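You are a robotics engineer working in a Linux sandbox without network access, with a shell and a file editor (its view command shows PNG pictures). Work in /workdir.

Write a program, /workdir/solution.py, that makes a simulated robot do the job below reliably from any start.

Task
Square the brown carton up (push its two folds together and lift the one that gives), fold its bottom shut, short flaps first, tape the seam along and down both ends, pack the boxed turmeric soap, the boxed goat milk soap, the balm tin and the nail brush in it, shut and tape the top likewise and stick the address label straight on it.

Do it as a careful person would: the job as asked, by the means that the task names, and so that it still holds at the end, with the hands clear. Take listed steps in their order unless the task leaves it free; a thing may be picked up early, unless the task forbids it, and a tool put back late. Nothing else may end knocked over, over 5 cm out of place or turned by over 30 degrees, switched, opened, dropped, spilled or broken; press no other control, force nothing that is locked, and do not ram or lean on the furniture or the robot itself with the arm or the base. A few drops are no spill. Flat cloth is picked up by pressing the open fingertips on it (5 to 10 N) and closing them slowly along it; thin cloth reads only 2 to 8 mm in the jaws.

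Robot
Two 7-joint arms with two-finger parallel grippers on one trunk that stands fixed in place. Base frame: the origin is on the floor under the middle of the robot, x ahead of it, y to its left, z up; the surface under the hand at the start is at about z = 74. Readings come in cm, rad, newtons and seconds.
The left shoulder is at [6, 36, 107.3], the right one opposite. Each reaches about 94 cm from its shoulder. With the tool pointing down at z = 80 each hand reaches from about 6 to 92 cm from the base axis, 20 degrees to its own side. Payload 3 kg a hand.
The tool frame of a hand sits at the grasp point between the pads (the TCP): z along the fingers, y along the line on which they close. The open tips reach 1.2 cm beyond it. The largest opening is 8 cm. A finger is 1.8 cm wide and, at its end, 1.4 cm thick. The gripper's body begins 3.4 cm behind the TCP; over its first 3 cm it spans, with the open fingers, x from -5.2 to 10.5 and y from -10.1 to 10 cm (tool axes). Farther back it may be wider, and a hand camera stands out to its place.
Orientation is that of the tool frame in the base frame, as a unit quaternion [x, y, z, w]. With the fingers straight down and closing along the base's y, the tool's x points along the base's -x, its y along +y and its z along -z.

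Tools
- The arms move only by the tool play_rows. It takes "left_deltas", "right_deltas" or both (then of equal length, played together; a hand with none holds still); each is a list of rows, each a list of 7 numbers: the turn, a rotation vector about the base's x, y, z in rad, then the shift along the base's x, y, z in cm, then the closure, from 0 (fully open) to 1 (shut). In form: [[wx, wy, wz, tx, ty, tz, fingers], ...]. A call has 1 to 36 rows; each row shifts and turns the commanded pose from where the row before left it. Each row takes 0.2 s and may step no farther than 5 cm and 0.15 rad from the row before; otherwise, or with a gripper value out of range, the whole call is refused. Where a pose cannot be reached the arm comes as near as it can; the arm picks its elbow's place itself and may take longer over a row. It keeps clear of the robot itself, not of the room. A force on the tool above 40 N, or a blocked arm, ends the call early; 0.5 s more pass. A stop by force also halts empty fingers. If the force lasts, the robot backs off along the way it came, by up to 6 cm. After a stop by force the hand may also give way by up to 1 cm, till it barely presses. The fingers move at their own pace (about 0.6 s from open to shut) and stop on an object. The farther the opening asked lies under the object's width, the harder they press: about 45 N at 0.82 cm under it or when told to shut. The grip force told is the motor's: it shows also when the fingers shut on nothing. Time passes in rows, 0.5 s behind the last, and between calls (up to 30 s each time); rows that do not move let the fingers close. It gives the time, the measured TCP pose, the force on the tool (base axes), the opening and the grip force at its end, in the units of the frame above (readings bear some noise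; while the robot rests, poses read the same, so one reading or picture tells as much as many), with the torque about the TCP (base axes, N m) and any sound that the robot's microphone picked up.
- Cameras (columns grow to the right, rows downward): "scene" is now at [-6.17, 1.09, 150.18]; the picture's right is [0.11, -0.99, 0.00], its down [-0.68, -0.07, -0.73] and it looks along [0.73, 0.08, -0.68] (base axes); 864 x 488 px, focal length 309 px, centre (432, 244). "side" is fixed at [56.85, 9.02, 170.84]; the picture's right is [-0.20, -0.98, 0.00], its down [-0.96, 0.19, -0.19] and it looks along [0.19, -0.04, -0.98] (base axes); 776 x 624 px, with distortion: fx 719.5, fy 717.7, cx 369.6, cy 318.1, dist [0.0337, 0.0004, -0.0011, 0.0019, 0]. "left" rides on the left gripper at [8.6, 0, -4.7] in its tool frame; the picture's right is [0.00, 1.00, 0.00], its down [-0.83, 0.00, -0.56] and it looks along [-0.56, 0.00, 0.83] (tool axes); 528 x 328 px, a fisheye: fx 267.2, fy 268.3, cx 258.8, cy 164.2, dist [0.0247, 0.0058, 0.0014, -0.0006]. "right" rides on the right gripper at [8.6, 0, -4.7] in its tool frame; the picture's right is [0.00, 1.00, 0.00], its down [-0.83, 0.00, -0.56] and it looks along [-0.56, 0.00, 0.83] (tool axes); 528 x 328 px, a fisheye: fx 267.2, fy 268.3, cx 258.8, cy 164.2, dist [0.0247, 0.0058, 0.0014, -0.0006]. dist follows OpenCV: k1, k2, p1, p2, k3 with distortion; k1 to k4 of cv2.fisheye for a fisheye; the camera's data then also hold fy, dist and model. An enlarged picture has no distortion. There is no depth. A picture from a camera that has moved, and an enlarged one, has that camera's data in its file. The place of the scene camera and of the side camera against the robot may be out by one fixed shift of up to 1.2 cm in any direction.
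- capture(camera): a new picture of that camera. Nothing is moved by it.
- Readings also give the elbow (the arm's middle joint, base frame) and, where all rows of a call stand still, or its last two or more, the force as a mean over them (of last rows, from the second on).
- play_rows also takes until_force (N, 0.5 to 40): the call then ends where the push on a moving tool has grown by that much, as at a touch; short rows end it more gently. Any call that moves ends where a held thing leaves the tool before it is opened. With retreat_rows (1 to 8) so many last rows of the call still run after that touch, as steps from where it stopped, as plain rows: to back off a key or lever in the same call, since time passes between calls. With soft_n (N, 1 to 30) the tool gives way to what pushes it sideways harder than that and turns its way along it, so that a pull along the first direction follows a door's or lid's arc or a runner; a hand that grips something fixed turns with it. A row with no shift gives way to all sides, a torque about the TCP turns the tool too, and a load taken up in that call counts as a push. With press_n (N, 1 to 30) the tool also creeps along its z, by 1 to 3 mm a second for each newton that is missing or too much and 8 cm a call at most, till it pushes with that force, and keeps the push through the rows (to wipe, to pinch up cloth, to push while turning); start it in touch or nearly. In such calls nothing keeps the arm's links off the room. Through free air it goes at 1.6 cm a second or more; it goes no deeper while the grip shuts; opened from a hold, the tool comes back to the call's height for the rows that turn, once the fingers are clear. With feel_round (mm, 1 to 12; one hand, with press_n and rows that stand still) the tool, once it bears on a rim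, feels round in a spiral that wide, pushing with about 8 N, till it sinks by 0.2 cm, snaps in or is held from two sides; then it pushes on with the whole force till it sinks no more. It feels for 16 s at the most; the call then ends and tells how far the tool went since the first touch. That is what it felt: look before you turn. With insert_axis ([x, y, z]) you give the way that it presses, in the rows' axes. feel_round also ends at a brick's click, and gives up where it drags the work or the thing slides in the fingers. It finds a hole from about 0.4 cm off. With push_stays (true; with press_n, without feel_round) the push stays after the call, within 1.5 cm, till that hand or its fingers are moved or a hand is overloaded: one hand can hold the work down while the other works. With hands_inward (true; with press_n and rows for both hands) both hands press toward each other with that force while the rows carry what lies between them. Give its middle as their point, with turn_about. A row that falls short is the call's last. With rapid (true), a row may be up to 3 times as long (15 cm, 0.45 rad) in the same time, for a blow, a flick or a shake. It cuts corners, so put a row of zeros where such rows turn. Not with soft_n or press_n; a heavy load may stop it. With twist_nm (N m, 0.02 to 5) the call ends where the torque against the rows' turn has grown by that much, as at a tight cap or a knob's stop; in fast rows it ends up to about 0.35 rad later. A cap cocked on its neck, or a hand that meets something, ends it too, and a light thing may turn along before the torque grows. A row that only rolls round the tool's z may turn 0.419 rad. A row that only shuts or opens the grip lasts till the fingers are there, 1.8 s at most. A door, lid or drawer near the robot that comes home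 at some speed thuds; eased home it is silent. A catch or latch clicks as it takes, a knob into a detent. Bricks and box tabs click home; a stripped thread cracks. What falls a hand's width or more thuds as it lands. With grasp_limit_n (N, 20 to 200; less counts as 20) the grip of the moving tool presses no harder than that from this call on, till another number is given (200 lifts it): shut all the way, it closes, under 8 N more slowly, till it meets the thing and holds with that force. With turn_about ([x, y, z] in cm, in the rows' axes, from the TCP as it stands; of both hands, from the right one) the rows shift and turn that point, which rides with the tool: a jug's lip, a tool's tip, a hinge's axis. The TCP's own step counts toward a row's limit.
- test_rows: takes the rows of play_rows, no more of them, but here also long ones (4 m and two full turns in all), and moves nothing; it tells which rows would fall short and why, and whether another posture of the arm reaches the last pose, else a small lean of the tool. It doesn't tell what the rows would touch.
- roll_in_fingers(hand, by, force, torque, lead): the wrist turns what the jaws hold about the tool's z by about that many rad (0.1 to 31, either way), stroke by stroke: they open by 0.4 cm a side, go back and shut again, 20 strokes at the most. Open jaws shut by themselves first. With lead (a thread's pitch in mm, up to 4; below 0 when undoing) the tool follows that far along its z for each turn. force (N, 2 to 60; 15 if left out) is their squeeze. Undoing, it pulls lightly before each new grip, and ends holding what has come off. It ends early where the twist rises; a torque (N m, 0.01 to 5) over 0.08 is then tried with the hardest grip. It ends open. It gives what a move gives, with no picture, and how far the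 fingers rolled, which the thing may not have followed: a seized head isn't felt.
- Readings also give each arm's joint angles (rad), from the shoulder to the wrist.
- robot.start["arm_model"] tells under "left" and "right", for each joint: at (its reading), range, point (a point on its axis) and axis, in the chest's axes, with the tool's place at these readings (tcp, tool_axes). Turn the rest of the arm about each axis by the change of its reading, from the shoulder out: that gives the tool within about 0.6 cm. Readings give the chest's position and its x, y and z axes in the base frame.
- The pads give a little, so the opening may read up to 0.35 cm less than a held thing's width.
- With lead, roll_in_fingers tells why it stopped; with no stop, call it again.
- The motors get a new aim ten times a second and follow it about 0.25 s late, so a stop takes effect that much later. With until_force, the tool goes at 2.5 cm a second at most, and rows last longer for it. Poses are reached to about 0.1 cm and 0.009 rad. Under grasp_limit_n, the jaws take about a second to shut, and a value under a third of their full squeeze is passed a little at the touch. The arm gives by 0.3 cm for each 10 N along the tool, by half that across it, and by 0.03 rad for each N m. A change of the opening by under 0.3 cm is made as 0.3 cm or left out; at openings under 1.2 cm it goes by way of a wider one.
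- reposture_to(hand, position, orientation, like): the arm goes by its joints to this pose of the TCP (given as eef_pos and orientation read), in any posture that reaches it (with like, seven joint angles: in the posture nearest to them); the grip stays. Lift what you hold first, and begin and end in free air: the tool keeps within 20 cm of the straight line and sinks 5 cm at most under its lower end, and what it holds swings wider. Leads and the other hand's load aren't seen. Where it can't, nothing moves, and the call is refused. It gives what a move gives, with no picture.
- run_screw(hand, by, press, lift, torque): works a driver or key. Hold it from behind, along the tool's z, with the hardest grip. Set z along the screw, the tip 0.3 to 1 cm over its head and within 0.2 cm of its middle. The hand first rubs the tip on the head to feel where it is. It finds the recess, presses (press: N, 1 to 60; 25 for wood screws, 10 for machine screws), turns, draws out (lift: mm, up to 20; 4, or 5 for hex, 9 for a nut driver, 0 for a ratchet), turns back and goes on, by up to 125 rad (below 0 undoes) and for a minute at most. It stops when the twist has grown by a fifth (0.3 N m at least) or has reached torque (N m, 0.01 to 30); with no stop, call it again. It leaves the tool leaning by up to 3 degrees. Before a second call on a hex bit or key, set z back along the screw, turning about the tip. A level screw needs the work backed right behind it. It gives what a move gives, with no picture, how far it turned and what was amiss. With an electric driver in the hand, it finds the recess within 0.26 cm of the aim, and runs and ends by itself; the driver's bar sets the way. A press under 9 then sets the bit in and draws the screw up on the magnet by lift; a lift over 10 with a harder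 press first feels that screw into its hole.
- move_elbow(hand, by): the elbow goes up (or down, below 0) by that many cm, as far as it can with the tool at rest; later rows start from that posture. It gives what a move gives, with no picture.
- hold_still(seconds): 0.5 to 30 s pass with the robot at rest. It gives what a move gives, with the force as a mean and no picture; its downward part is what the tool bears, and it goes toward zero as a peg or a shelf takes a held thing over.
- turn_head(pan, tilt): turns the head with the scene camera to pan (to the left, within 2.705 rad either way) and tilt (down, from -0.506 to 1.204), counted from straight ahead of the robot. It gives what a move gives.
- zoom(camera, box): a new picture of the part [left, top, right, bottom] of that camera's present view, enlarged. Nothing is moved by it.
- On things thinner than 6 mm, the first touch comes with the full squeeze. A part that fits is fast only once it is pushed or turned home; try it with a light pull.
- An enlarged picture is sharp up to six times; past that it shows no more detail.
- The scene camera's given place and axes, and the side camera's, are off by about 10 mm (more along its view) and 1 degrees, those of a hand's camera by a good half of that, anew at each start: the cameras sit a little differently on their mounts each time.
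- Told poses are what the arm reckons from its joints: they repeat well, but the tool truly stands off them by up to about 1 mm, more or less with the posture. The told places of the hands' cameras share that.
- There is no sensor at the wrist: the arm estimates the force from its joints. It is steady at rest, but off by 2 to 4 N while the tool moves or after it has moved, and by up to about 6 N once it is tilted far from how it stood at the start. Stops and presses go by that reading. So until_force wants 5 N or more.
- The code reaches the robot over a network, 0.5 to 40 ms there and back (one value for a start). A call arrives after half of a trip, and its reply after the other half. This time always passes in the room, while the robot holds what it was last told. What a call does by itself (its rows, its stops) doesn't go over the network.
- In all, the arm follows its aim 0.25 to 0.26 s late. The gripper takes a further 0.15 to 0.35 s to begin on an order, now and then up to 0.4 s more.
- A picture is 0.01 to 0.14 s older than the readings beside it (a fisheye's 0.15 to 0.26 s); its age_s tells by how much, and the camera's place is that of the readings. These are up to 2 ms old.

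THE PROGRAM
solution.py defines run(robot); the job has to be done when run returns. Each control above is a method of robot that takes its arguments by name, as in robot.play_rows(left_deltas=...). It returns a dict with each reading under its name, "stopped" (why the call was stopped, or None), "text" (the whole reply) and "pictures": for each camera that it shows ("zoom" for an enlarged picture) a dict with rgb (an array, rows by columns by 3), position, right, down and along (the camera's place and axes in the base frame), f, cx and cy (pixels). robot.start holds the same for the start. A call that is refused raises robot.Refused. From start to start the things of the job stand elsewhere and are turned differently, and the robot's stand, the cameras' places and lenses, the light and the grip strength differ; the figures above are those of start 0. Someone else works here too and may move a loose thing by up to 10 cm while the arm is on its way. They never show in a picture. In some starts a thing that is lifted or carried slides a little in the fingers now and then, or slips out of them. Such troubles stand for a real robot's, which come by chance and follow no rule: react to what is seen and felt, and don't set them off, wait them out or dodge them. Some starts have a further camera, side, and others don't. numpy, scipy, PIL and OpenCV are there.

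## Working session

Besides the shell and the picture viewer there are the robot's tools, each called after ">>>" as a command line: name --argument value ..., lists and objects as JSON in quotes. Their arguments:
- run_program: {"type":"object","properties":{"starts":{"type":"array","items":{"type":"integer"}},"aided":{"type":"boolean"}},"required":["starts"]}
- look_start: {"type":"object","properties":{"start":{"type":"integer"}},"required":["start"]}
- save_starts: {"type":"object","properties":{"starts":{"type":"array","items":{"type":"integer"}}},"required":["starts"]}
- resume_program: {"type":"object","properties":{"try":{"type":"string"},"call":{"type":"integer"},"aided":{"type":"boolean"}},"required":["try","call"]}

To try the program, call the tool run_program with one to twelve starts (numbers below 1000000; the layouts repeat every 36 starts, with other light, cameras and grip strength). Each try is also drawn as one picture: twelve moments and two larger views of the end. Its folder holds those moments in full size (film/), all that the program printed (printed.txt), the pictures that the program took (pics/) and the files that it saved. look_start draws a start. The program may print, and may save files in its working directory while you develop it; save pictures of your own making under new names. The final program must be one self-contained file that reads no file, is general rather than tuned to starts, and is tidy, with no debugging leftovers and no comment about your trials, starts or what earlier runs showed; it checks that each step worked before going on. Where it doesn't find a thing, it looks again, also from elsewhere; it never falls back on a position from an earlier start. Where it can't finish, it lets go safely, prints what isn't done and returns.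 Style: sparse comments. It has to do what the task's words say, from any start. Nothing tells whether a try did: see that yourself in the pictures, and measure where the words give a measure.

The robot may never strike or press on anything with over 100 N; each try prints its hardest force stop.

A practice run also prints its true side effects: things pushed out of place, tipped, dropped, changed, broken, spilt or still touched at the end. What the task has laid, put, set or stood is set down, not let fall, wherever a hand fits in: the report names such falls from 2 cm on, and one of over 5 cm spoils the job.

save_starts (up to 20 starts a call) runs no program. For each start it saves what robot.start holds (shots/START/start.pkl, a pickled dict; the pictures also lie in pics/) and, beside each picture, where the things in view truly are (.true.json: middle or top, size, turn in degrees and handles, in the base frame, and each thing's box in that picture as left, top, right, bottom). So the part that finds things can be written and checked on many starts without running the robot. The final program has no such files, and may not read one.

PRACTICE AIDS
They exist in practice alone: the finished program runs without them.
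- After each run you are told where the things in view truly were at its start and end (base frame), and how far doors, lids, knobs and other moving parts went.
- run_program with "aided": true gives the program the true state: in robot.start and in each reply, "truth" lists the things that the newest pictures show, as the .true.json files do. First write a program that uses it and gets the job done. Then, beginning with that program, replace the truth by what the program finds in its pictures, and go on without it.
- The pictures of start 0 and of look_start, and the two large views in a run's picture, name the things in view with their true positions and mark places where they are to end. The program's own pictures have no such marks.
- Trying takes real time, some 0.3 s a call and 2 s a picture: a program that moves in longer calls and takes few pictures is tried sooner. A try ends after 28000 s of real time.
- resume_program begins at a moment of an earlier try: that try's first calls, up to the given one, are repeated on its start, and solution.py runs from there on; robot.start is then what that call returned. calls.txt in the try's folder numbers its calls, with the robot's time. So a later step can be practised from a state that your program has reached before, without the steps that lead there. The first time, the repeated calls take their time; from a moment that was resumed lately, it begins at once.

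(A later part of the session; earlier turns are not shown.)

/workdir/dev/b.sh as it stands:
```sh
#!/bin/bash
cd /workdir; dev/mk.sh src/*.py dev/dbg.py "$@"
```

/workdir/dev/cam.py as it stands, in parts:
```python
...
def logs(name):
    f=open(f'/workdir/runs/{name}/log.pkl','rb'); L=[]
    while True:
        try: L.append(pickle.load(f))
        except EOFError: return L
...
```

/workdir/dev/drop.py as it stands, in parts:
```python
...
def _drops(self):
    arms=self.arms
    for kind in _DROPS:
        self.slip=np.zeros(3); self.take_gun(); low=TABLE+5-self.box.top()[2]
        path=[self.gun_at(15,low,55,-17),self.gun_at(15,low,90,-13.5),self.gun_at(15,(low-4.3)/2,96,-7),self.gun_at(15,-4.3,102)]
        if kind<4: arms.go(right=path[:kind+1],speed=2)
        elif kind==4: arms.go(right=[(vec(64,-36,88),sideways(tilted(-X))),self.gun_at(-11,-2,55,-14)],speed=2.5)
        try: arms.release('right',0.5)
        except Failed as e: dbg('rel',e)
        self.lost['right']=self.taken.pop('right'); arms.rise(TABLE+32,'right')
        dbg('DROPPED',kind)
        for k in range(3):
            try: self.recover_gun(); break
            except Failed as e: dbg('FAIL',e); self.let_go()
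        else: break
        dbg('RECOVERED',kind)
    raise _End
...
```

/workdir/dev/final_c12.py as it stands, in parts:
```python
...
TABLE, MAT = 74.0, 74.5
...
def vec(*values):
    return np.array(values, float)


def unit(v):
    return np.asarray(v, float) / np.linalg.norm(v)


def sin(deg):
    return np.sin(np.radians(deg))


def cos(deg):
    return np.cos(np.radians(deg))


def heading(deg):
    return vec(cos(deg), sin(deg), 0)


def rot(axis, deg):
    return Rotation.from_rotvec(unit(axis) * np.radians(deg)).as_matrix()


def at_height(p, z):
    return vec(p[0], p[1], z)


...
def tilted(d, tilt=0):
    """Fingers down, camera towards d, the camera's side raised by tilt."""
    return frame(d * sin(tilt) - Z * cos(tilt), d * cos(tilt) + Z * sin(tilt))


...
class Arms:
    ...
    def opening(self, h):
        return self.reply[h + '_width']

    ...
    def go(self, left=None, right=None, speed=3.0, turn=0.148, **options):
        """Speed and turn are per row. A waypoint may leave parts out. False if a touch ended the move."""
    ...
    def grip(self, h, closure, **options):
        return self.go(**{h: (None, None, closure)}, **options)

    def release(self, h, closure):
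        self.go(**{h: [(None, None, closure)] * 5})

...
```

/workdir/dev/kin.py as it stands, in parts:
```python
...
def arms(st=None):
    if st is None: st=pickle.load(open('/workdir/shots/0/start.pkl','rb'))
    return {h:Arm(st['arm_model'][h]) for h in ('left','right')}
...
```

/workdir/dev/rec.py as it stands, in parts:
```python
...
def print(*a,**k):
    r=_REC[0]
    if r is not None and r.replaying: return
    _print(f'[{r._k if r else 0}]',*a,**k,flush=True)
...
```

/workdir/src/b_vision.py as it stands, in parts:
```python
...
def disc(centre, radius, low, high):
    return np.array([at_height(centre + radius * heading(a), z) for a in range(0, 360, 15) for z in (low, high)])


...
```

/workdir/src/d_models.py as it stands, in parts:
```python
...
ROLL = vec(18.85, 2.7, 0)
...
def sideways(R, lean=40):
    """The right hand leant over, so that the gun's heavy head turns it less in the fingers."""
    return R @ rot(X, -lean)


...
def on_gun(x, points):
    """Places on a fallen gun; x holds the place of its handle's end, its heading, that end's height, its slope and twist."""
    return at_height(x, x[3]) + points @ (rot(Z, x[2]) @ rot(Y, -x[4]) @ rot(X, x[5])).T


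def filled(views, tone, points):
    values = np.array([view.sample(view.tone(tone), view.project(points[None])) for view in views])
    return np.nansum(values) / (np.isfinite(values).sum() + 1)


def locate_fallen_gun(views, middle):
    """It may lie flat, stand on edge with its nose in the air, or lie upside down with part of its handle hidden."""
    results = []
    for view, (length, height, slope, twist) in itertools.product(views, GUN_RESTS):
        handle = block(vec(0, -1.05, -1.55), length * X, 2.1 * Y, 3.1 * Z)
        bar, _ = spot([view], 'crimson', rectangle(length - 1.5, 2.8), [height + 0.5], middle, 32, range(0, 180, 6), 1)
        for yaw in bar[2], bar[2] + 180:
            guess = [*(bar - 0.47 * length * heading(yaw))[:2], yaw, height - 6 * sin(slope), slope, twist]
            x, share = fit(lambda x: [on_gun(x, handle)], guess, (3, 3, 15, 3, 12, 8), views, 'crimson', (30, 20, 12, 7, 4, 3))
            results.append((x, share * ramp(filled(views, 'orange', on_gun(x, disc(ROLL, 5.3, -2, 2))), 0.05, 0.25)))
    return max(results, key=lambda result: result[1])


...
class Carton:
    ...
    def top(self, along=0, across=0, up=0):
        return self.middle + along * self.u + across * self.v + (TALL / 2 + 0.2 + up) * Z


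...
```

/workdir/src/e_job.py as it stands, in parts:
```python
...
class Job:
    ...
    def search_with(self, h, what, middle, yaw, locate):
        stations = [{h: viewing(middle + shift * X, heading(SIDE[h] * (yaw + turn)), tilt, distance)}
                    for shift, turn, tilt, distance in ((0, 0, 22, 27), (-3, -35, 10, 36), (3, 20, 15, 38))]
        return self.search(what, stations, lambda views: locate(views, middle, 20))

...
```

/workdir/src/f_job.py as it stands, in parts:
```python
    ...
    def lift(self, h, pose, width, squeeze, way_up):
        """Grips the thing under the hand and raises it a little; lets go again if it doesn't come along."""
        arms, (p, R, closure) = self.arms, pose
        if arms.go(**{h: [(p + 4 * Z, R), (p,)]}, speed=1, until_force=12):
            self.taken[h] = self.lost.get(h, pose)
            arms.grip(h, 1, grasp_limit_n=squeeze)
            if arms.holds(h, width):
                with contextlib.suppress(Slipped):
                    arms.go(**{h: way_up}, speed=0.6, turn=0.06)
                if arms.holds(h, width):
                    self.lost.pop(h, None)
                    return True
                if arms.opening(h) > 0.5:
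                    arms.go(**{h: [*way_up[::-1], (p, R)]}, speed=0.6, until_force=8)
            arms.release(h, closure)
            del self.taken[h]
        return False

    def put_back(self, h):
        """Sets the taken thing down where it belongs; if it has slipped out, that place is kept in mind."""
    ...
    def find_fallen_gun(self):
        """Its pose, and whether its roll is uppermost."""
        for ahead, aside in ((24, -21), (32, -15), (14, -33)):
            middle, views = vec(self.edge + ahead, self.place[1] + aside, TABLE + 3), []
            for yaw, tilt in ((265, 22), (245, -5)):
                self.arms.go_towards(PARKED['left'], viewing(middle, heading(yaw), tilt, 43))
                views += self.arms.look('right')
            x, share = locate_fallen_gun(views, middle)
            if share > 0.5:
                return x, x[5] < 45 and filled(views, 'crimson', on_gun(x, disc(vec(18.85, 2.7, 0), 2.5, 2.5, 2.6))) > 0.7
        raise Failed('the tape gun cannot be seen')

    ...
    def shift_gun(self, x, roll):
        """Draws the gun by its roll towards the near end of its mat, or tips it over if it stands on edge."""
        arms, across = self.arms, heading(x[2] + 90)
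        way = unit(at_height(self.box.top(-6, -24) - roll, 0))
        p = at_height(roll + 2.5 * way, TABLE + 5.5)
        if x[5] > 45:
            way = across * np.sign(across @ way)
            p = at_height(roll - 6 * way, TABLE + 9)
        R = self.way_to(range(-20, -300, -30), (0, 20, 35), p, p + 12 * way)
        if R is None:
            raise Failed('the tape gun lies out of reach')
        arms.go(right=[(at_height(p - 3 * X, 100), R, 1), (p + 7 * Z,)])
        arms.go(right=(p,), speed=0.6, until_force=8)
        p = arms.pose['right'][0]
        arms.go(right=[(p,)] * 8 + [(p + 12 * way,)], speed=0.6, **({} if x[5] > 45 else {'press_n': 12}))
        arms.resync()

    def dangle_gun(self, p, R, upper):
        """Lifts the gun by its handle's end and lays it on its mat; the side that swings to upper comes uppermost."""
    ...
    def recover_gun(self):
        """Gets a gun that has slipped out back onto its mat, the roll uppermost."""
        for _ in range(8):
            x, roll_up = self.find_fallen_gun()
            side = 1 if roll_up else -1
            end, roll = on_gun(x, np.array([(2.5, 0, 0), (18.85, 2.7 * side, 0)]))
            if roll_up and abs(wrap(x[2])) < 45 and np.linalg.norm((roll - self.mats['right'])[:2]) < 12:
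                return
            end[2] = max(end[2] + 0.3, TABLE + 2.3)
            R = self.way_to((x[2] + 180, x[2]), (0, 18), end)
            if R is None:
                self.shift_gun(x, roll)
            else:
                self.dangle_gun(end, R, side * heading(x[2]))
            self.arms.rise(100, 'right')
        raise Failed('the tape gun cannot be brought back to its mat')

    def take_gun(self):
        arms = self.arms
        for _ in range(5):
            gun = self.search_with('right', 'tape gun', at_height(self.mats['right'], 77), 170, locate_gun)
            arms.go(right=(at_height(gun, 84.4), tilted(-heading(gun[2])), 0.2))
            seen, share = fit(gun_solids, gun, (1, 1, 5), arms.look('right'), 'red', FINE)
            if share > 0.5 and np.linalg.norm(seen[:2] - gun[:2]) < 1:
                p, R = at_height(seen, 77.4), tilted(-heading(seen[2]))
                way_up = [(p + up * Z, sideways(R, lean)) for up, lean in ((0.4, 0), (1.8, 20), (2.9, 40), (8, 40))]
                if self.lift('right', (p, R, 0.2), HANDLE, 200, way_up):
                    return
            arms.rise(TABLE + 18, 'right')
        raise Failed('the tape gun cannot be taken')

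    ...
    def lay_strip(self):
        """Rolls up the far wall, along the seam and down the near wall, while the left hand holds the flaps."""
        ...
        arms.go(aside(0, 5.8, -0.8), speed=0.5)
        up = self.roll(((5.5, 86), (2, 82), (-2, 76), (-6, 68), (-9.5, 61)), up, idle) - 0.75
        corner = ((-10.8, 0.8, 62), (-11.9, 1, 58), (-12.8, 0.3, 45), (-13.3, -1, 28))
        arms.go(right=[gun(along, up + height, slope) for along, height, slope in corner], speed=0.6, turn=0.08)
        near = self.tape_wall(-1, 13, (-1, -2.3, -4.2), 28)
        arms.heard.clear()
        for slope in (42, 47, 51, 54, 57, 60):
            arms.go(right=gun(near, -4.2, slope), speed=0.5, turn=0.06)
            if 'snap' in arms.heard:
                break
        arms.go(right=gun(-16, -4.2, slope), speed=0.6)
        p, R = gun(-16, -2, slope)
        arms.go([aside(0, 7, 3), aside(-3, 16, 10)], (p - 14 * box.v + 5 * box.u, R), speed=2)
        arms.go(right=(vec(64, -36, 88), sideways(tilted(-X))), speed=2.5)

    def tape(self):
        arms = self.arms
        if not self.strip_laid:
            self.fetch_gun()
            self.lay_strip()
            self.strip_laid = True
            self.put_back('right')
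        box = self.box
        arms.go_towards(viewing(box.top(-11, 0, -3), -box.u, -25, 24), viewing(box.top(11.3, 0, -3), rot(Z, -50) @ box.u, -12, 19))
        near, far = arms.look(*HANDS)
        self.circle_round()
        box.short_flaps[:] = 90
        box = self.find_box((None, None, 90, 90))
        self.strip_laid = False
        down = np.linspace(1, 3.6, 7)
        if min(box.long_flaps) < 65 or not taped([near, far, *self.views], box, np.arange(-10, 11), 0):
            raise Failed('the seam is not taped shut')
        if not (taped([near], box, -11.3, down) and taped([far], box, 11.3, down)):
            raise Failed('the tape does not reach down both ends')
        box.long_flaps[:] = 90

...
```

View /workdir/dev/s.png

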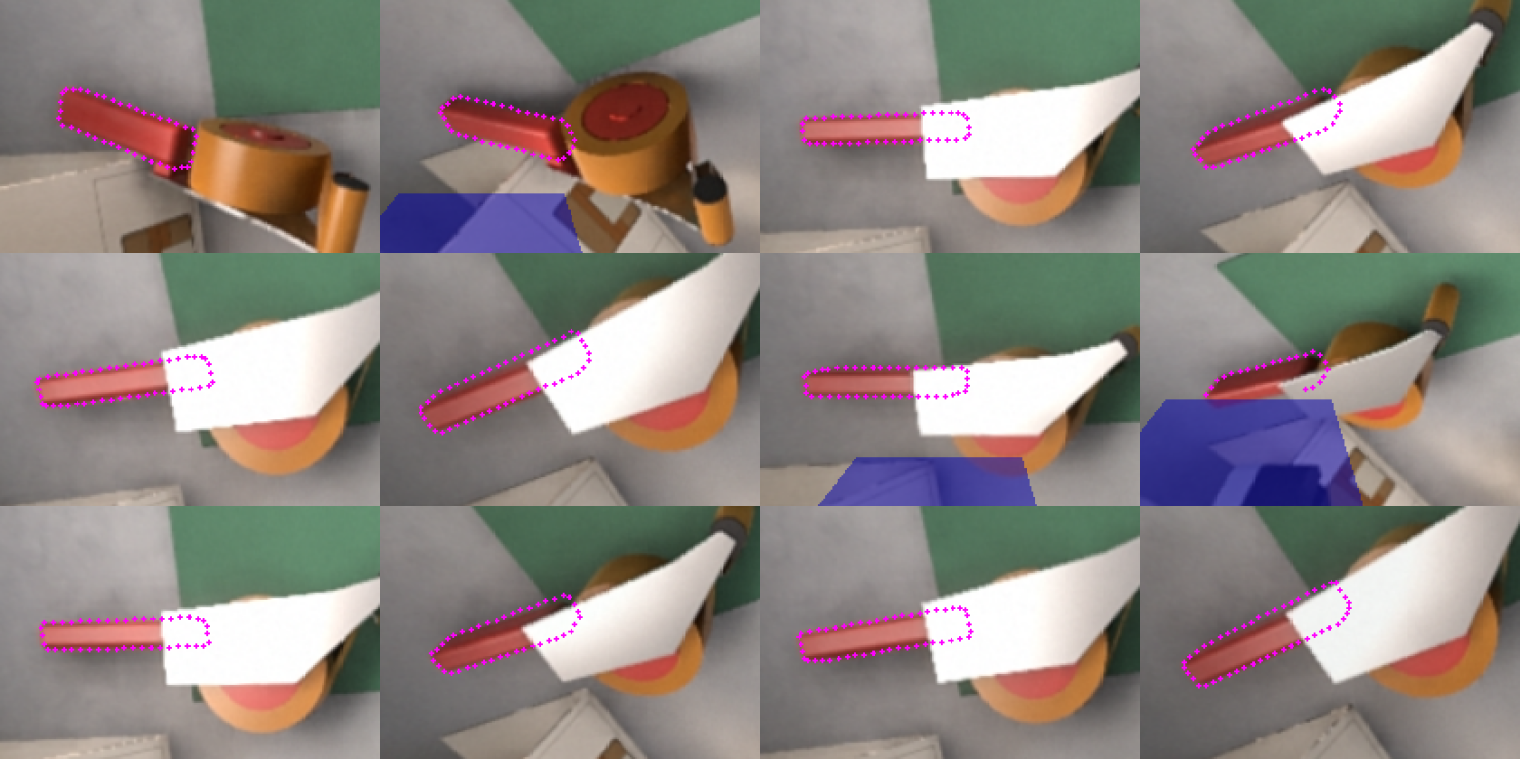

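```bash
cd /workdir && python3 - <<'E'
s=open('src/d_models.py').read()
s=s.replace("5.3, -2, 2))), 0.05, 0.25)))","5.3, -2, 2))), 0.04, 0.16)))")
open('src/d_models.py','w').write(s)
s=open('src/f_job.py').read()
s=s.replace("return x, x[5] < 45 and filled(views, 'crimson', on_gun(x, disc(vec(18.85, 2.7, 0), 2.5, 2.5, 2.6))) > 0.7",
"return x, x[5] < 45 and filled(views, 'crimson', on_gun(x, disc(ROLL, 2.5, 2.5, 2.6))) > 0.7")
s=s.replace('''        arms, across = self.arms, heading(x[2] + 90)
        way = unit(at_height(self.box.top(-6, -24) - roll, 0))
        p = at_height(roll + 2.5 * way, TABLE + 5.5)
        if x[5] > 45:''','''        arms, across, on_edge = self.arms, heading(x[2] + 90), 45 < x[5] < 135
        way = unit(at_height(self.box.top(-6, -24) - roll, 0))
        p = at_height(roll + 2.5 * way, TABLE + 5.5)
        if on_edge:''')
s=s.replace("**({} if x[5] > 45 else {'press_n': 12})","**({} if on_edge else {'press_n': 12})")
s=s.replace('''            side = 1 if roll_up else -1
            end, roll = on_gun(x, np.array([(2.5, 0, 0), (18.85, 2.7 * side, 0)]))''','''            end, roll = on_gun(x, np.array([2.5 * X, ROLL]))''')
s=s.replace("self.dangle_gun(end, R, side * heading(x[2]))","self.dangle_gun(end, R, heading(x[2] if roll_up else x[2] + 180))")
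s=s.replace('''        arms = self.arms
        for _ in range(5):
            gun = self.search_with(''','''        arms = self.arms
        for _ in range(5):
            if 'right' in self.lost:
                self.recover_gun()
            gun = self.search_with(''')
s=s.replace('''            if 'snap' in arms.heard:
                break
''','''            if 'snap' in arms.heard:
                break
        self.strip_laid = True
''')
s=s.replace('''            self.lay_strip()
            self.strip_laid = True
            self.put_back('right')
''','''            self.lay_strip()
            self.put_back('right')
        while 'right' in self.lost:
            self.take_gun()
            self.put_back('right')
''')
open('src/f_job.py','w').write(s)
E
grep -n "self.lost\|self.taken" src/*.py; cat dev/dr.sh; cat dev/mk.sh
sed -i 's/try: self.recover_gun(); break/try: self.take_gun(); self.put_back("right"); break/' dev/drop.py; cat dev/dbg.py | head -80
```

```text
src/e_job.py:17:        self.mats, self.goods, self.taken, self.lost, self.packed = {}, {}, {}, {}, set()
src/e_job.py:42:        for h in sorted(HANDS, key=lambda h: h not in self.taken):
src/e_job.py:45:                if h not in self.taken:
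src/e_job.py:48:                arms.rise(top + (24 if h in self.taken else 17), h)
src/e_job.py:49:        for h in list(self.taken):
src/e_job.py:80:        hands = ('right',) if self.label == 'held' else [h for h in HANDS if h not in self.taken]
src/f_job.py:8:            self.taken[h] = self.lost.get(h, pose)
src/f_job.py:14:                    self.lost.pop(h, None)
src/f_job.py:19:            del self.taken[h]
src/f_job.py:24:        arms, (p, R, closure) = self.arms, self.taken[h]
src/f_job.py:31:            self.lost[h] = self.taken[h]
src/f_job.py:33:        del self.taken[h]
src/f_job.py:110:            if 'right' in self.lost:
src/f_job.py:226:        while 'right' in self.lost:
src/f_job.py:325:        arms.release('left', self.taken.pop('left')[2])
#!/bin/bash
grep -E "FALLEN|FAIL|RECOV|DROPPED|shift_gun|stopped|thud|$2ZZZ" /workdir/runs/$1/dbg.txt | sed 's/  */ /g; s/\[ /[/g; s/ H \[[^]]*\] |/ |/; s/ M\[[^]]*\]//; s/ t[0-9.]* / /' | cut -c1-150 | head -${3:-50}
#!/bin/bash
# usage: mk.sh files... [@try call]
cd /workdir; F=(); LOG=None; N=0
while [ $# -gt 0 ]; do case $1 in @*) LOG="'/workdir/runs/${1:1}/log.pkl'"; N=$2; shift;; *) F+=($1);; esac; shift; done
cat "${F[@]}" dev/rec.py > solution.py; echo "run=_wrap(run,$LOG,$N)" >> solution.py; python3 -m py_compile solution.py; rm -rf __pycache__
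import sys as _sys
np.set_printoptions(precision=2, suppress=True, linewidth=220)
_D=open('dbg.txt','w'); _T={}
def dbg(*a):
    r=_REC[0]; _print(f'[{r._k if r else 0}]',*a,file=_D,flush=True)
def _where():
    f=_sys._getframe(2); o=[]
    while f and len(o)<1:
        if 'self' in f.f_locals and isinstance(f.f_locals['self'],Job) and f.f_code.co_name not in ('search','search_with','<lambda>'): o.append(f'{f.f_code.co_name}:{f.f_lineno}')
        f=f.f_back
    return ' '.join(o)
def _carton():
    T={k[13:]:t for k,t in _T.items() if 'carton' in k}; s=''
    P={k:np.array(T[k]['centre']) for k in ('','back wall','left wall','right wall') if k in T}
    for a,b in (('left wall','right wall'),('','back wall')):
        if a in P and b in P: s+=f'mid {(P[a]+P[b])/2} '; break
    if '' in T: s+=f"front {T['']['centre']} yaw {T['']['yaw']} tilt {T[''].get('tilt')} "
    elif 'inside' in T: s+=f"in {T['inside']['top']} yaw {T['inside']['yaw']} "
    w=[T[k]['now'] if k!='back wall' else 180-T[k]['now'] for k in ('left wall','right wall','back wall') if k in T]
    return s+(f'th {w[0]:.1f} ' if w else '')+' '.join(f"{k[0] if k[:2]!='ba' else 'k'}{k.split()[1][0].upper()}{t['now']:.0f}" for k,t in sorted(T.items()) if 'flap' in k)
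def _true(key):
    if key=='carton': return _carton()
    return ' '.join(f"{t.get('centre')} yaw {t.get('yaw')} tilt {t.get('tilt')} {t.get('handles','')}" for k,t in _T.items() if key in k)
def _hook():
    look,play=Arms.look,Arms.play
    def look2(self,*h):
        n=len(_SEEN); v=look(self,*h); _T.clear()
        for r in _SEEN[n:]: _T.update({t['name']:t for t in r})
        return v
    def play2(self,steps,options):
        try: return play(self,steps,options)
        finally: note(self,steps)
    def note(self,steps):
        r=self.reply
        ex=[l for l in r['text'].split('\n') if not l.startswith(('t:','left_','right_','chest','head','left joints allow','right joints allow','stops so'))]
        dbg('  go',_where(),f"t{r['t']}",*[f"{h[0]} {np.array(r[h+'_eef_pos'])} F{np.round(r[h+'_force']).astype(int)} w{r[h+'_width']}"+(f" e{r['left_elbow'][1]:.0f}" if h=='left' else f" M{np.round(r['right_ft_torque'],1)}" if any(k in _where() for k in ('lay_','meet','roll','_gun','tape_wall')) else '') for h in HANDS if h in steps[0]],*(['>>']+ex if ex else []))
    Arms.look,Arms.play=look2,play2
    for name,key in (('locate_lying','carton'),('locate_standing','carton'),('locate_gun','tape gun'),('locate_label','address'),('locate_good',None)):
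        def mk(f,name,key):
            def g(*a,**k):
                x,q=f(*a,**k); dbg('SEE',_where(),name[7:],x,'%.2f'%q,'| TRUE',_true(key or a[0])); return x,q
            return g
        globals()[name]=mk(globals()[name],name,key)
_fit=fit
def fit(*a,**k):
    x,q=_fit(*a,**k)
    if isinstance(_sys._getframe(1).f_locals.get('self'),Job): dbg('FIT',(lambda:_where())(),x,'%.2f'%q)
    return x,q
def _more():
    def mk(name,key):
        f=globals()[name]
        def g(views,p,R):
            x,q=f(views,p,R); t=_T.get(key)
            dbg('SEE',name[7:],x,'%.2f'%q,*(['| TRUE',R.T@(np.array(t.get('handles',[t['centre']])[0])-p),R.T@(np.array(t['centre'])-p),t.get('yaw'),t.get('tilt')] if t else [])); return x,q
        globals()[name]=g
    mk('locate_held_gun','red tape gun'); mk('locate_held_label','address label')
    tp=taped
    def tp2(views,box,along,down):
        r=tp(views,box,along,down); dbg('TAPED',np.mean(along),r); return r
    globals()['taped']=tp2
    at,lg=Job.attempt,Job.let_go
    def at2(self,step):
        at(self,step); dbg('DONE',step.__name__,self.arms.reply['t'])
    def lg2(self):
        import traceback; e=_sys.exc_info(); dbg('MISHAP',e[1],[f'{f.name}:{f.lineno}' for f in traceback.extract_tb(e[2])][1:4],self.arms.reply.get('stopped')); lg(self)
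    Job.attempt,Job.let_go=at2,lg2
_more()
_SEEN=[]
_hook()
```

```bash
cd /workdir && python3 - <<'E'
s=open('src/f_job.py').read()
s=s.replace('''                    arms.go(**{h: [*way_up[::-1], (p, R)]}, speed=0.6, until_force=8)
''','''                    arms.go(**{h: [*way_up[::-1], (p, R)]}, speed=0.6, until_force=8)
                else:
                    self.lost[h] = self.taken[h]
''')
open('src/f_job.py','w').write(s)
E
sed -i 's/try: self.take_gun(); self.put_back("right"); break/try: self.recover_gun(); break/' dev/drop.py
echo "_DROPS=[0,2,3,4,1]" > dev/st.py; dev/b.sh dev/st.py dev/drop.py @101_start151 172; cat dev/rec.py | head -60
```

```text
import pickle as _pk, os as _os
class _Rec:
    """dev only: logs replies; on a resume, replays the logged ones first"""
    def __init__(s,robot,log=None,n=0):
        s._r=robot; s.Refused=robot.Refused; s._old=[]; s._n=n; s._k=0; s._f=open('log.pkl','wb'); s.start=robot.start; s._warned=False
        if log:
            f=open(log,'rb')
            while True:
                try: s._old.append(_pk.load(f))
                except EOFError: break
            s.start=s._old.pop(0)
        _pk.dump(s.start,s._f)
    @property
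    def replaying(s): return s._k<s._n
    def __getattr__(s,name):
        def call(**kw):
            if s._k<s._n:
                nm,okw,r=s._old.pop(0)
                assert nm==name,('replay differs',s._k+1,nm,name)
                if not s._warned and not _same(okw,kw): _print('!! replay args differ at call',s._k+1,name); s._warned=True
            else:
                try: r=getattr(s._r,name)(**kw)
                except s.Refused as e: r=('refused',str(e))
            s._k+=1
            if name=='capture' and '_SEEN' in globals(): _SEEN.append(r.get('truth') or [])
            _pk.dump((name,kw,r),s._f); s._f.flush()
            if isinstance(r,tuple): raise s.Refused(r[1])
            return r
        return call
def _same(a,b):
    if set(a)!=set(b): return False
    for k in a:
        try:
            if np.shape(a[k])!=np.shape(b[k]) or not np.allclose(a[k],b[k],atol=2e-2): return False
        except TypeError:
            if a[k]!=b[k]: return False
    return True
_print=print
_REC=[None]
def print(*a,**k):
    r=_REC[0]
    if r is not None and r.replaying: return
    _print(f'[{r._k if r else 0}]',*a,**k,flush=True)
def _wrap(fn,log,n):
    def run(robot):
        _REC[0]=_Rec(robot,log,n); fn(_REC[0])
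    return run
```

>>> resume_program --try "101_start151" --call 172 --aided true

```text
start 151: the program ran to its end; ended at 475 s after 108 calls; force stops 1, the hardest at 51 N; side effects: order gun on the floor; picture: runs/103_start151/film.png
truly, at the start (base frame, cm): brown carton middle [68.8, -0.1, 74.2], turned -81.0 degrees; boxed turmeric soap middle [62.3, 24.5, 75.8], turned -90.0 degrees; brown carton inside top [64.7, -0.7, 81.8], turned -81.0 degrees; boxed goat milk soap middle [62.9, 36.5, 75.8], turned -86.0 degrees; balm tin middle [72.2, 23.5, 75.8], turned -93.0 degrees; nail brush middle [73.3, 35.5, 75.9], turned -99.0 degrees; address label middle [84.9, 23.3, 81.5], turned -97.0 degrees; brown carton left bottom flap middle [60.2, 2.2, 74.8], turned to 0.0 degrees (shut 90.0, open 0.0); brown carton front bottom flap middle [60.3, -1.4, 74.2], turned to 0.0 degrees (shut 90.0, open 0.0); brown carton back bottom flap middle [62.6, -16.2, 75.1], turned to 0.0 degrees (shut 90.0, open 0.0); brown carton left wall middle [68.3, 3.4, 74.8], turned to 2.0 degrees (shut 90.0, open 0.0); goods mat middle [67.8, 30.2, 74.2], turned -93.0 degrees; brown carton back wall middle [71.1, -14.9, 75.1], turned to 178.0 degrees (shut 90.0, open 0.0); brown carton left top flap middle [76.5, 4.7, 74.8], turned to 0.0 degrees (shut 90.0, open 0.0); brown carton front top flap middle [77.4, 1.2, 74.2], turned to 0.0 degrees (shut 90.0, open 0.0); brown carton back top flap middle [79.7, -13.6, 75.1], turned to 0.0 degrees (shut 90.0, open 0.0)
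truly, at the end (base frame, cm): brown carton middle [68.5, 3.2, 86.4], turned 163.0 degrees; boxed turmeric soap middle [62.3, 24.5, 75.8], turned -90.0 degrees; brown carton inside top [66.3, -4.2, 90.6], turned 163.0 degrees; boxed goat milk soap middle [62.9, 36.5, 75.8], turned -86.0 degrees; balm tin middle [72.2, 23.5, 75.8], turned -93.0 degrees; nail brush middle [73.3, 35.5, 75.9], turned -99.0 degrees; address label middle [84.9, 23.3, 81.5], turned -97.0 degrees; goods mat middle [67.8, 30.2, 74.2], turned -93.0 degrees; brown carton front bottom flap middle [67.7, 0.3, 93.6], turned to 51.4 degrees (shut 90.0, open 0.0); brown carton right bottom flap middle [59.2, -2.1, 90.7], turned to 92.5 degrees (shut 90.0, open 0.0); tape mat middle [74.9, -39.7, 74.2], turned -92.0 degrees; brown carton right wall middle [55.5, -1.0, 86.4], turned to 89.3 degrees (shut 90.0, open 0.0)
truly, parts that move: brown carton left bottom flap turns from 90 (shut) to 0 (open) degrees: 0 at the start, 0 to 93.5 on the way, 93.5 at the end; brown carton front bottom flap turns from 90 (shut) to 0 (open) degrees: 0 at the start, 0 to 51.4 on the way, 51.4 at the end; brown carton back bottom flap turns from 90 (shut) to 0 (open) degrees: 0 at the start, 0 to 50.5 on the way, 50.5 at the end; brown carton left wall turns from 90 (shut) to 0 (open) degrees: 2 at the start, 2 to 89.3 on the way, 89.3 at the end; brown carton back wall turns from 90 (shut) to 0 (open) degrees: 178 at the start, 90.7 to 178 on the way, 90.7 at the end; brown carton left top flap turns from 90 (shut) to 0 (open) degrees: 0 at the start, 0 to 0 on the way, 0 at the end; brown carton front top flap turns from 90 (shut) to 0 (open) degrees: 0 at the start, 0 to 0.9 on the way, 0.9 at the end; brown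 carton back top flap turns from 90 (shut) to 0 (open) degrees: 0 at the start, 0 to 0.9 on the way, 0.9 at the end
!! replay args differ at call 169 play_rows
```

```bash
cd /workdir && dev/dr.sh 103_start151; grep -n "dangle_gun\|fetch\|take_gun\|lift" runs/103_start151/dbg.txt | sed 's/  */ /g' | cut -c1-170 | tail -32
```

```text
[157] DROPPED 0
[168] FALLEN [104.38 -33.02 159.16 75.26 20.77 90.72] False | TRUE H[99.4 -31.2 77.2] C-H[-8.9 3.1 1.7] yaw 161.0 tilt 90
[169] go shift_gun:1162 r [89.1 -20.83 90.1 ] F[0 0 -2] w0.0
[170] go shift_gun:1163 r [89.17 -20.82 83.99] F[-1 0 0] w0.0 >> stopped in row 12 (right hand): the force on the tool changed by as much as was asked
[171] go shift_gun:1165 r [84.79 -32.04 83.61] F[-1 1 -1] w0.0
[181] FALLEN [102.43 -37.54 176.08 76.05 1.29 179.19] False | TRUE H[96.7 -37.1 76.3] C-H[-9.2 2.4 0.9] yaw 176.0 tilt 174
[182] go shift_gun:1162 r [81.37 -33.09 86.5 ] F[0 1 -1] w0.0
[183] go shift_gun:1163 r [81.33 -33.04 82. ] F[0 1 2] w0.0 >> stopped in row 10 (right hand): the force on the tool changed by as much as was asked; 
[184] go shift_gun:1165 r [70.12 -30. 81.49] F[6 0 9] w0.0
[194] FALLEN [87.07 -43.43 148.75 76.31 1.82 182.01] False | TRUE H[83.6 -41.3 76.6] C-H[-7.1 6.3 0.6] yaw 149.0 tilt 176
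[200] go dangle_gun:1181 r [65.51 -39.58 101.68] F[-1 1 0] w2.21 >> stopped in row 23 (right hand): the force on the tool passed its limit at 51 N (th
[200] FAIL a hand met something in its way
[200] MISHAP a hand met something in its way ['recover_gun:1196', 'dangle_gun:1181', 'go:376'] stopped in row 23 (right hand): the force on the tool p
[214] FALLEN [64.13 -32.53 284.64 77.15 16.85 87.41] False | TRUE H[65.4 -37.9 78.8] C-H[2.5 -9.2 0.7] yaw -76.0 tilt 86
[223] go dangle_gun:1182 r [53.96 -39.55 80.51] F[1 -1 0] w7.99 >> heard: thud, thud
[248] FAIL the tape gun cannot be seen
[276] FAIL the tape gun cannot be seen
103:[146] go take_gun:1205 t228.0 r [ 75.45 -39.6 95.75] F[1 0 0] w7.99 M[0.1 0.2 0.2]
104:[148] SEE take_gun:1205 gun [ 71.27 -42.44 8.31] 1.00 | TRUE [74.3, -40.2, 77.4] yaw 8.0 tilt 0 [[65.4, -43.3, 77.4]]
105:[149] go take_gun:1206 t230.7 r [ 71.42 -42.46 84.37] F[0 0 1] w6.4 M[0. 0.1 0.2]
106:[151] FIT take_gun:1207 [ 71.3 -42.44 8.31] 0.77
107:[152] go lift:1098 t235.1 r [ 71.32 -42.48 77.32] F[0 1 0] w6.4
108:[153] go lift:1100 t236.4 r [ 71.33 -42.46 77.36] F[0 1 0] w2.2
109:[154] go lift:1103 t241.3 r [ 71.36 -42.48 85.39] F[ 0 1 -6] w2.2
145:[195] go dangle_gun:1171 t325.0 r [ 85.03 -42.12 81.79] F[-2 1 0] w7.99 M[-0.2 -0.2 0.3]
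146:[196] go dangle_gun:1172 t326.6 r [ 85. -42.09 76.65] F[0 0 2] w7.99 M[-0.2 0.1 0.2]
147:[197] go dangle_gun:1173 t329.7 r [ 85.01 -42.12 76.66] F[0 0 1] w2.2 M[-0.2 0.2 0.1]
148:[198] go dangle_gun:1176 t335.6 r [ 83.07 -39.71 108.45] F[ 0 0 -5] w2.2 M[-0.2 0.1 0.4]
149:[199] go dangle_gun:1177 t337.9 r [ 83.07 -39.71 108.53] F[-1 0 -4] w2.2 M[-0.2 0.1 0.2]
150:[200] go dangle_gun:1181 t342.9 r [ 65.51 -39.58 101.68] F[-1 1 0] w2.21 M[-0.4 0.1 0.2] >> stopped in row 23 (right hand): the force on the tool passed its limit at 
152:[200] MISHAP a hand met something in its way ['recover_gun:1196', 'dangle_gun:1181', 'go:376'] stopped in row 23 (right hand): the force on the tool passed its limit 
165:[215] go dangle_gun:1171 t367.0 r [ 64.69 -34.86 83.12] F[0 0 0] w7.98 M[-0.2 0.1 0.2]
166:[216] go dangle_gun:1172 t368.6 r [ 64.67 -34.82 78.18] F[-1 2 1] w7.98 M[-0.4 0.1 0.2]
167:[217] go dangle_gun:1173 t371.3 r [ 64.67 -34.82 78.16] F[-1 1 0] w3.5 M[-0.3 0. 0.2]
168:[218] go dangle_gun:1176 t377.2 r [ 83.04 -39.7 108.49] F[-1 0 -4] w3.4 M[ 0. -0. 0.2]
169:[219] go dangle_gun:1177 t385.0 r [ 83. -39.7 108.54] F[ 0 1 -6] w3.4 M[-0.2 0.2 0. ]
170:[220] go dangle_gun:1177 t389.1 r [ 83.01 -39.64 108.5 ] F[-1 -1 -4] w3.4 M[0. 0.1 0.3]
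171:[221] go dangle_gun:1181 t396.8 r [ 56.12 -39.49 88.11] F[-1 1 -2] w3.4 M[0.1 0. 0.1]
172:[222] go dangle_gun:1181 t399.8 r [ 54.06 -39.61 80.53] F[ 1 0 -3] w3.4 M[ 0.6 -0.2 0. ]
173:[223] go dangle_gun:1182 t401.9 r [ 53.96 -39.55 80.51] F[ 1 -1 0] w7.99 M[0.2 0.1 0.2] >> heard: thud, thud
```

View /workdir/runs/103_start151/film.png

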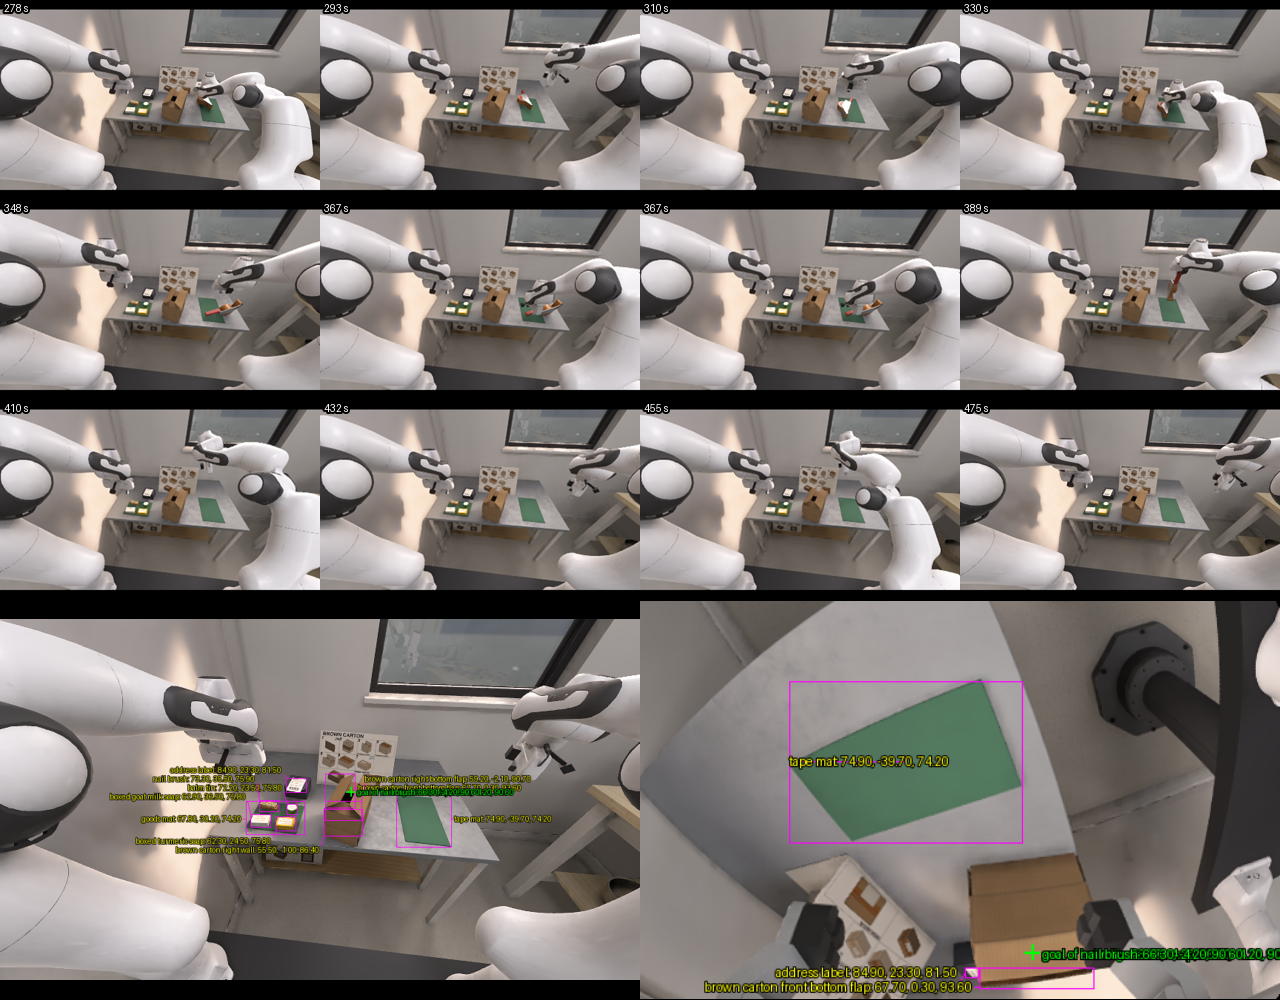

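```bash
cd /workdir; cat dev/film.py; ls runs/103_start151/film; sed -n '/def dangle_gun/,/def recover_gun/p' src/f_job.py
```

```text
import sys,glob,cv2,numpy as np
fs=sorted(glob.glob(f'/workdir/runs/{sys.argv[1]}/film/*.png')); idx=[int(i) for i in sys.argv[2].split(',')]
box=[float(v) for v in sys.argv[3].split(',')] if len(sys.argv)>3 else [.35,.2,.85,.75]
ims=[]
for i in idx:
    im=cv2.imread(fs[i]); h,w=im.shape[:2]; im=im[int(box[1]*h):int(box[3]*h),int(box[0]*w):int(box[2]*w)]
    im=cv2.resize(im,(480,int(480*im.shape[0]/im.shape[1])),interpolation=cv2.INTER_CUBIC); cv2.putText(im,fs[i].split('/')[-1],(3,15),0,.5,(0,255,255),1); ims.append(im)
while len(ims)%3: ims.append(ims[0]*0)
cv2.imwrite('/workdir/dev/s.png',np.vstack([np.hstack(ims[i:i+3]) for i in range(0,len(ims),3)]))
00_278s.png
01_293s.png
02_310s.png
03_330s.png
04_348s.png
05_367s.png
06_367s.png
07_389s.png
08_410s.png
09_432s.png
10_455s.png
11_475s.png
    def dangle_gun(self, p, R, upper):
        """Lifts the gun by its handle's end and lays it on its mat; the side that swings to upper comes uppermost."""
        arms, nose = self.arms, at_height(self.mats['right'], MAT) + 8 * X
        arms.go(right=[(at_height(p - 3 * X, 100), R, 0), (p + 5 * Z,)])
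        arms.go(right=(p,), speed=1)
        arms.grip('right', 1, grasp_limit_n=20)
        if 1.7 < arms.opening('right') < 4.2:
            on_edge, d = arms.opening('right') > 2.9, X * np.sign(R[:, 0] @ upper)
            arms.go(right=[(p + 6 * Z,), ((p + nose) / 2 + 25 * Z,), (nose + 34 * Z, tilted(unit(R[:, 0] * (X + Y))))], speed=1.5)
            arms.go(right=(None, rot(Y, -20) @ tilted(d)), turn=0.1)
            path = [(nose + 29 * (Z * cos(a) - X * sin(a)) + 2.9 * sin(a) * Z, rot(Y, a / 4.5 - 20) @ tilted(d)) for a in range(10, 91, 10)]
            if on_edge:
                path[-1] = path[-1][0] + 3 * Z, sideways(tilted(d), 45)
            arms.go(right=[(nose + 31 * Z - X,), *path], speed=1.2)
        arms.release('right', 0)

    def recover_gun(self):
```

```bash
cd /workdir && python3 dev/film.py 103_start151 3,4,7 .45,.15,.9,.8; python3 - <<'E'
import sys; sys.path.insert(0,'dev')
import cam,numpy as np
np.set_printoptions(precision=2,suppress=True)
L=cam.logs('103_start151')
for i in (197,198,199,200,217,218,219,220,221,222):
    nm,kw,r=L[i]; print(i,nm,np.array(r['right_eef_pos']),np.array(r['right_force']),np.array(r['right_ft_torque']),r['right_gripper_force'],r['right_width'])
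E
```

```text
197 play_rows [ 85.01 -42.12  76.66] [-0.2  0.   0.7] [-0.16  0.21  0.13] 18.3 2.2
198 play_rows [ 83.07 -39.71 108.45] [-0.3 -0.3 -5. ] [-0.16  0.09  0.4 ] 18.3 2.2
199 play_rows [ 83.07 -39.71 108.53] [-1.2  0.3 -4.3] [-0.18  0.07  0.19] 18.1 2.2
200 play_rows [ 65.51 -39.58 101.68] [-1.3  1.1  0.5] [-0.44  0.09  0.18] 18.7 2.21
217 play_rows [ 64.67 -34.82  78.16] [-1.   1.4  0.5] [-0.34  0.05  0.22] 19.2 3.5
218 play_rows [ 83.04 -39.7  108.49] [-1.   0.3 -4. ] [ 0.03 -0.05  0.25] 18.2 3.4
219 play_rows [ 83.   -39.7  108.54] [ 0.4  1.2 -6. ] [-0.23  0.16  0.03] 17.8 3.4
220 play_rows [ 83.01 -39.64 108.5 ] [-1.3 -1.3 -4.4] [0.04 0.07 0.26] 18.7 3.4
221 play_rows [ 56.12 -39.49  88.11] [-1.2  0.6 -2. ] [0.1  0.04 0.12] 17.9 3.4
222 play_rows [ 54.06 -39.61  80.53] [ 0.8 -0.5 -2.7] [ 0.56 -0.22  0.04] 18.1 3.4
```

View /workdir/dev/s.png

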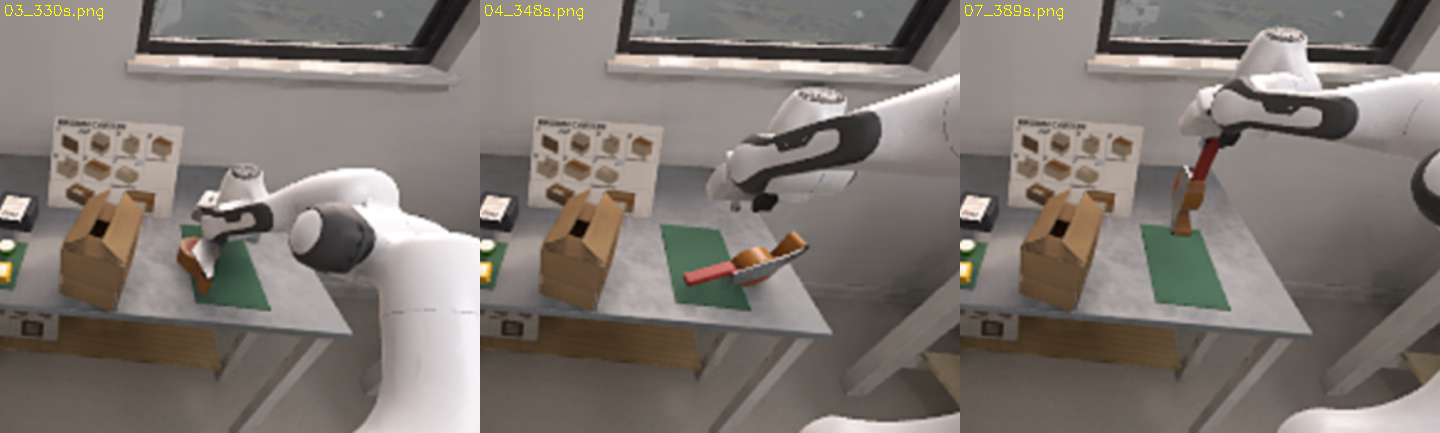

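```bash
cd /workdir && python3 - <<'E'
s=open('src/f_job.py').read()
a=s.index("    def dangle_gun"); b=s.index("    def recover_gun")
s=s[:a]+'''    def dangle_gun(self, p, R, upper):
        """Lifts the gun by its handle's end and lays it on its mat; the side that swings to upper comes uppermost."""
        arms, nose = self.arms, at_height(self.mats['right'], MAT) + 13 * X
        arms.go(right=[(at_height(p - 3 * X, 100), R, 0), (p + 5 * Z,)])
        arms.go(right=(p,), speed=1)
        arms.grip('right', 1, grasp_limit_n=20)
        if 1.7 < arms.opening('right') < 4.2:
            over, d = nose + 34 * Z - 12 * X, X * np.sign(R[:, 0] @ upper)
            arms.go(right=[(p + 6 * Z,), (at_height(p + over, 200) / 2,), (over, tilted(unit(R[:, 0] * (X + Y))))], speed=1.5)
            arms.go(right=[(None, tilted(d)), (None, rot(Y, -60) @ tilted(d))], turn=0.1)
            path = [(nose + 29 * (Z * cos(a) - X * sin(a)) + 2.9 * sin(a) * Z, rot(Y, a - 90) @ tilted(d)) for a in range(30, 91, 10)]
            if arms.opening('right') > 2.9:
                path[-1] = path[-1][0] + 3 * Z, sideways(tilted(d), 45)
            arms.go(right=path, speed=0.6, until_force=20)
        arms.release('right', 0)

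'''+s[b:]
open('src/f_job.py','w').write(s)
E
dev/b.sh dev/st.py dev/drop.py @103_start151 197
```

```text
(no output)
```

>>> resume_program --try "103_start151" --call 197 --aided true

```text
start 151: the program ran to its end; ended at 538 s after 121 calls; force stops 1, the hardest at 58 N; side effects: none; picture: runs/104_start151/film.png
truly, at the start (base frame, cm): brown carton middle [68.8, -0.1, 74.2], turned -81.0 degrees; boxed turmeric soap middle [62.3, 24.5, 75.8], turned -90.0 degrees; brown carton inside top [64.7, -0.7, 81.8], turned -81.0 degrees; boxed goat milk soap middle [62.9, 36.5, 75.8], turned -86.0 degrees; balm tin middle [72.2, 23.5, 75.8], turned -93.0 degrees; nail brush middle [73.3, 35.5, 75.9], turned -99.0 degrees; address label middle [84.9, 23.3, 81.5], turned -97.0 degrees; brown carton left bottom flap middle [60.2, 2.2, 74.8], turned to 0.0 degrees (shut 90.0, open 0.0); brown carton front bottom flap middle [60.3, -1.4, 74.2], turned to 0.0 degrees (shut 90.0, open 0.0); brown carton back bottom flap middle [62.6, -16.2, 75.1], turned to 0.0 degrees (shut 90.0, open 0.0); brown carton left wall middle [68.3, 3.4, 74.8], turned to 2.0 degrees (shut 90.0, open 0.0); goods mat middle [67.8, 30.2, 74.2], turned -93.0 degrees; brown carton back wall middle [71.1, -14.9, 75.1], turned to 178.0 degrees (shut 90.0, open 0.0); brown carton left top flap middle [76.5, 4.7, 74.8], turned to 0.0 degrees (shut 90.0, open 0.0); brown carton front top flap middle [77.4, 1.2, 74.2], turned to 0.0 degrees (shut 90.0, open 0.0); brown carton back top flap middle [79.7, -13.6, 75.1], turned to 0.0 degrees (shut 90.0, open 0.0)
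truly, at the end (base frame, cm): brown carton middle [68.5, 3.2, 86.4], turned 163.0 degrees; boxed turmeric soap middle [62.3, 24.5, 75.8], turned -90.0 degrees; brown carton inside top [66.3, -4.2, 90.6], turned 163.0 degrees; boxed goat milk soap middle [62.9, 36.5, 75.8], turned -86.0 degrees; balm tin middle [72.2, 23.5, 75.8], turned -93.0 degrees; nail brush middle [73.3, 35.5, 75.9], turned -99.0 degrees; address label middle [84.9, 23.3, 81.5], turned -97.0 degrees; red tape gun middle [70.6, -39.6, 79.4], turned -180.0 degrees; tape mat middle [74.8, -39.7, 74.2], turned -92.0 degrees; goods mat middle [67.8, 30.2, 74.2], turned -93.0 degrees; brown carton back bottom flap middle [64.8, -8.7, 93.6], turned to 50.5 degrees (shut 90.0, open 0.0); brown carton back wall middle [64.0, -11.5, 86.4], turned to 90.7 degrees (shut 90.0, open 0.0); brown carton front bottom flap middle [67.7, 0.3, 93.6], turned to 51.4 degrees (shut 90.0, open 0.0); brown carton right bottom flap middle [59.2, -2.1, 90.7], turned to 92.5 degrees (shut 90.0, open 0.0); brown carton left bottom flap middle [73.3, -6.2, 90.6], turned to 93.5 degrees (shut 90.0, open 0.0); brown carton right wall middle [55.5, -1.0, 86.4], turned to 89.3 degrees (shut 90.0, open 0.0)
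truly, parts that move: brown carton left bottom flap turns from 90 (shut) to 0 (open) degrees: 0 at the start, 0 to 93.5 on the way, 93.5 at the end; brown carton front bottom flap turns from 90 (shut) to 0 (open) degrees: 0 at the start, 0 to 51.4 on the way, 51.4 at the end; brown carton back bottom flap turns from 90 (shut) to 0 (open) degrees: 0 at the start, 0 to 50.5 on the way, 50.5 at the end; brown carton left wall turns from 90 (shut) to 0 (open) degrees: 2 at the start, 2 to 89.3 on the way, 89.3 at the end; brown carton back wall turns from 90 (shut) to 0 (open) degrees: 178 at the start, 90.7 to 178 on the way, 90.7 at the end; brown carton left top flap turns from 90 (shut) to 0 (open) degrees: 0 at the start, 0 to 0 on the way, 0 at the end; brown carton front top flap turns from 90 (shut) to 0 (open) degrees: 0 at the start, 0 to 0.9 on the way, 0.9 at the end; brown carton back top flap turns from 90 (shut) to 0 (open) degrees: 0 at the start, 0 to 0.9 on the way, 0.9 at the end
```

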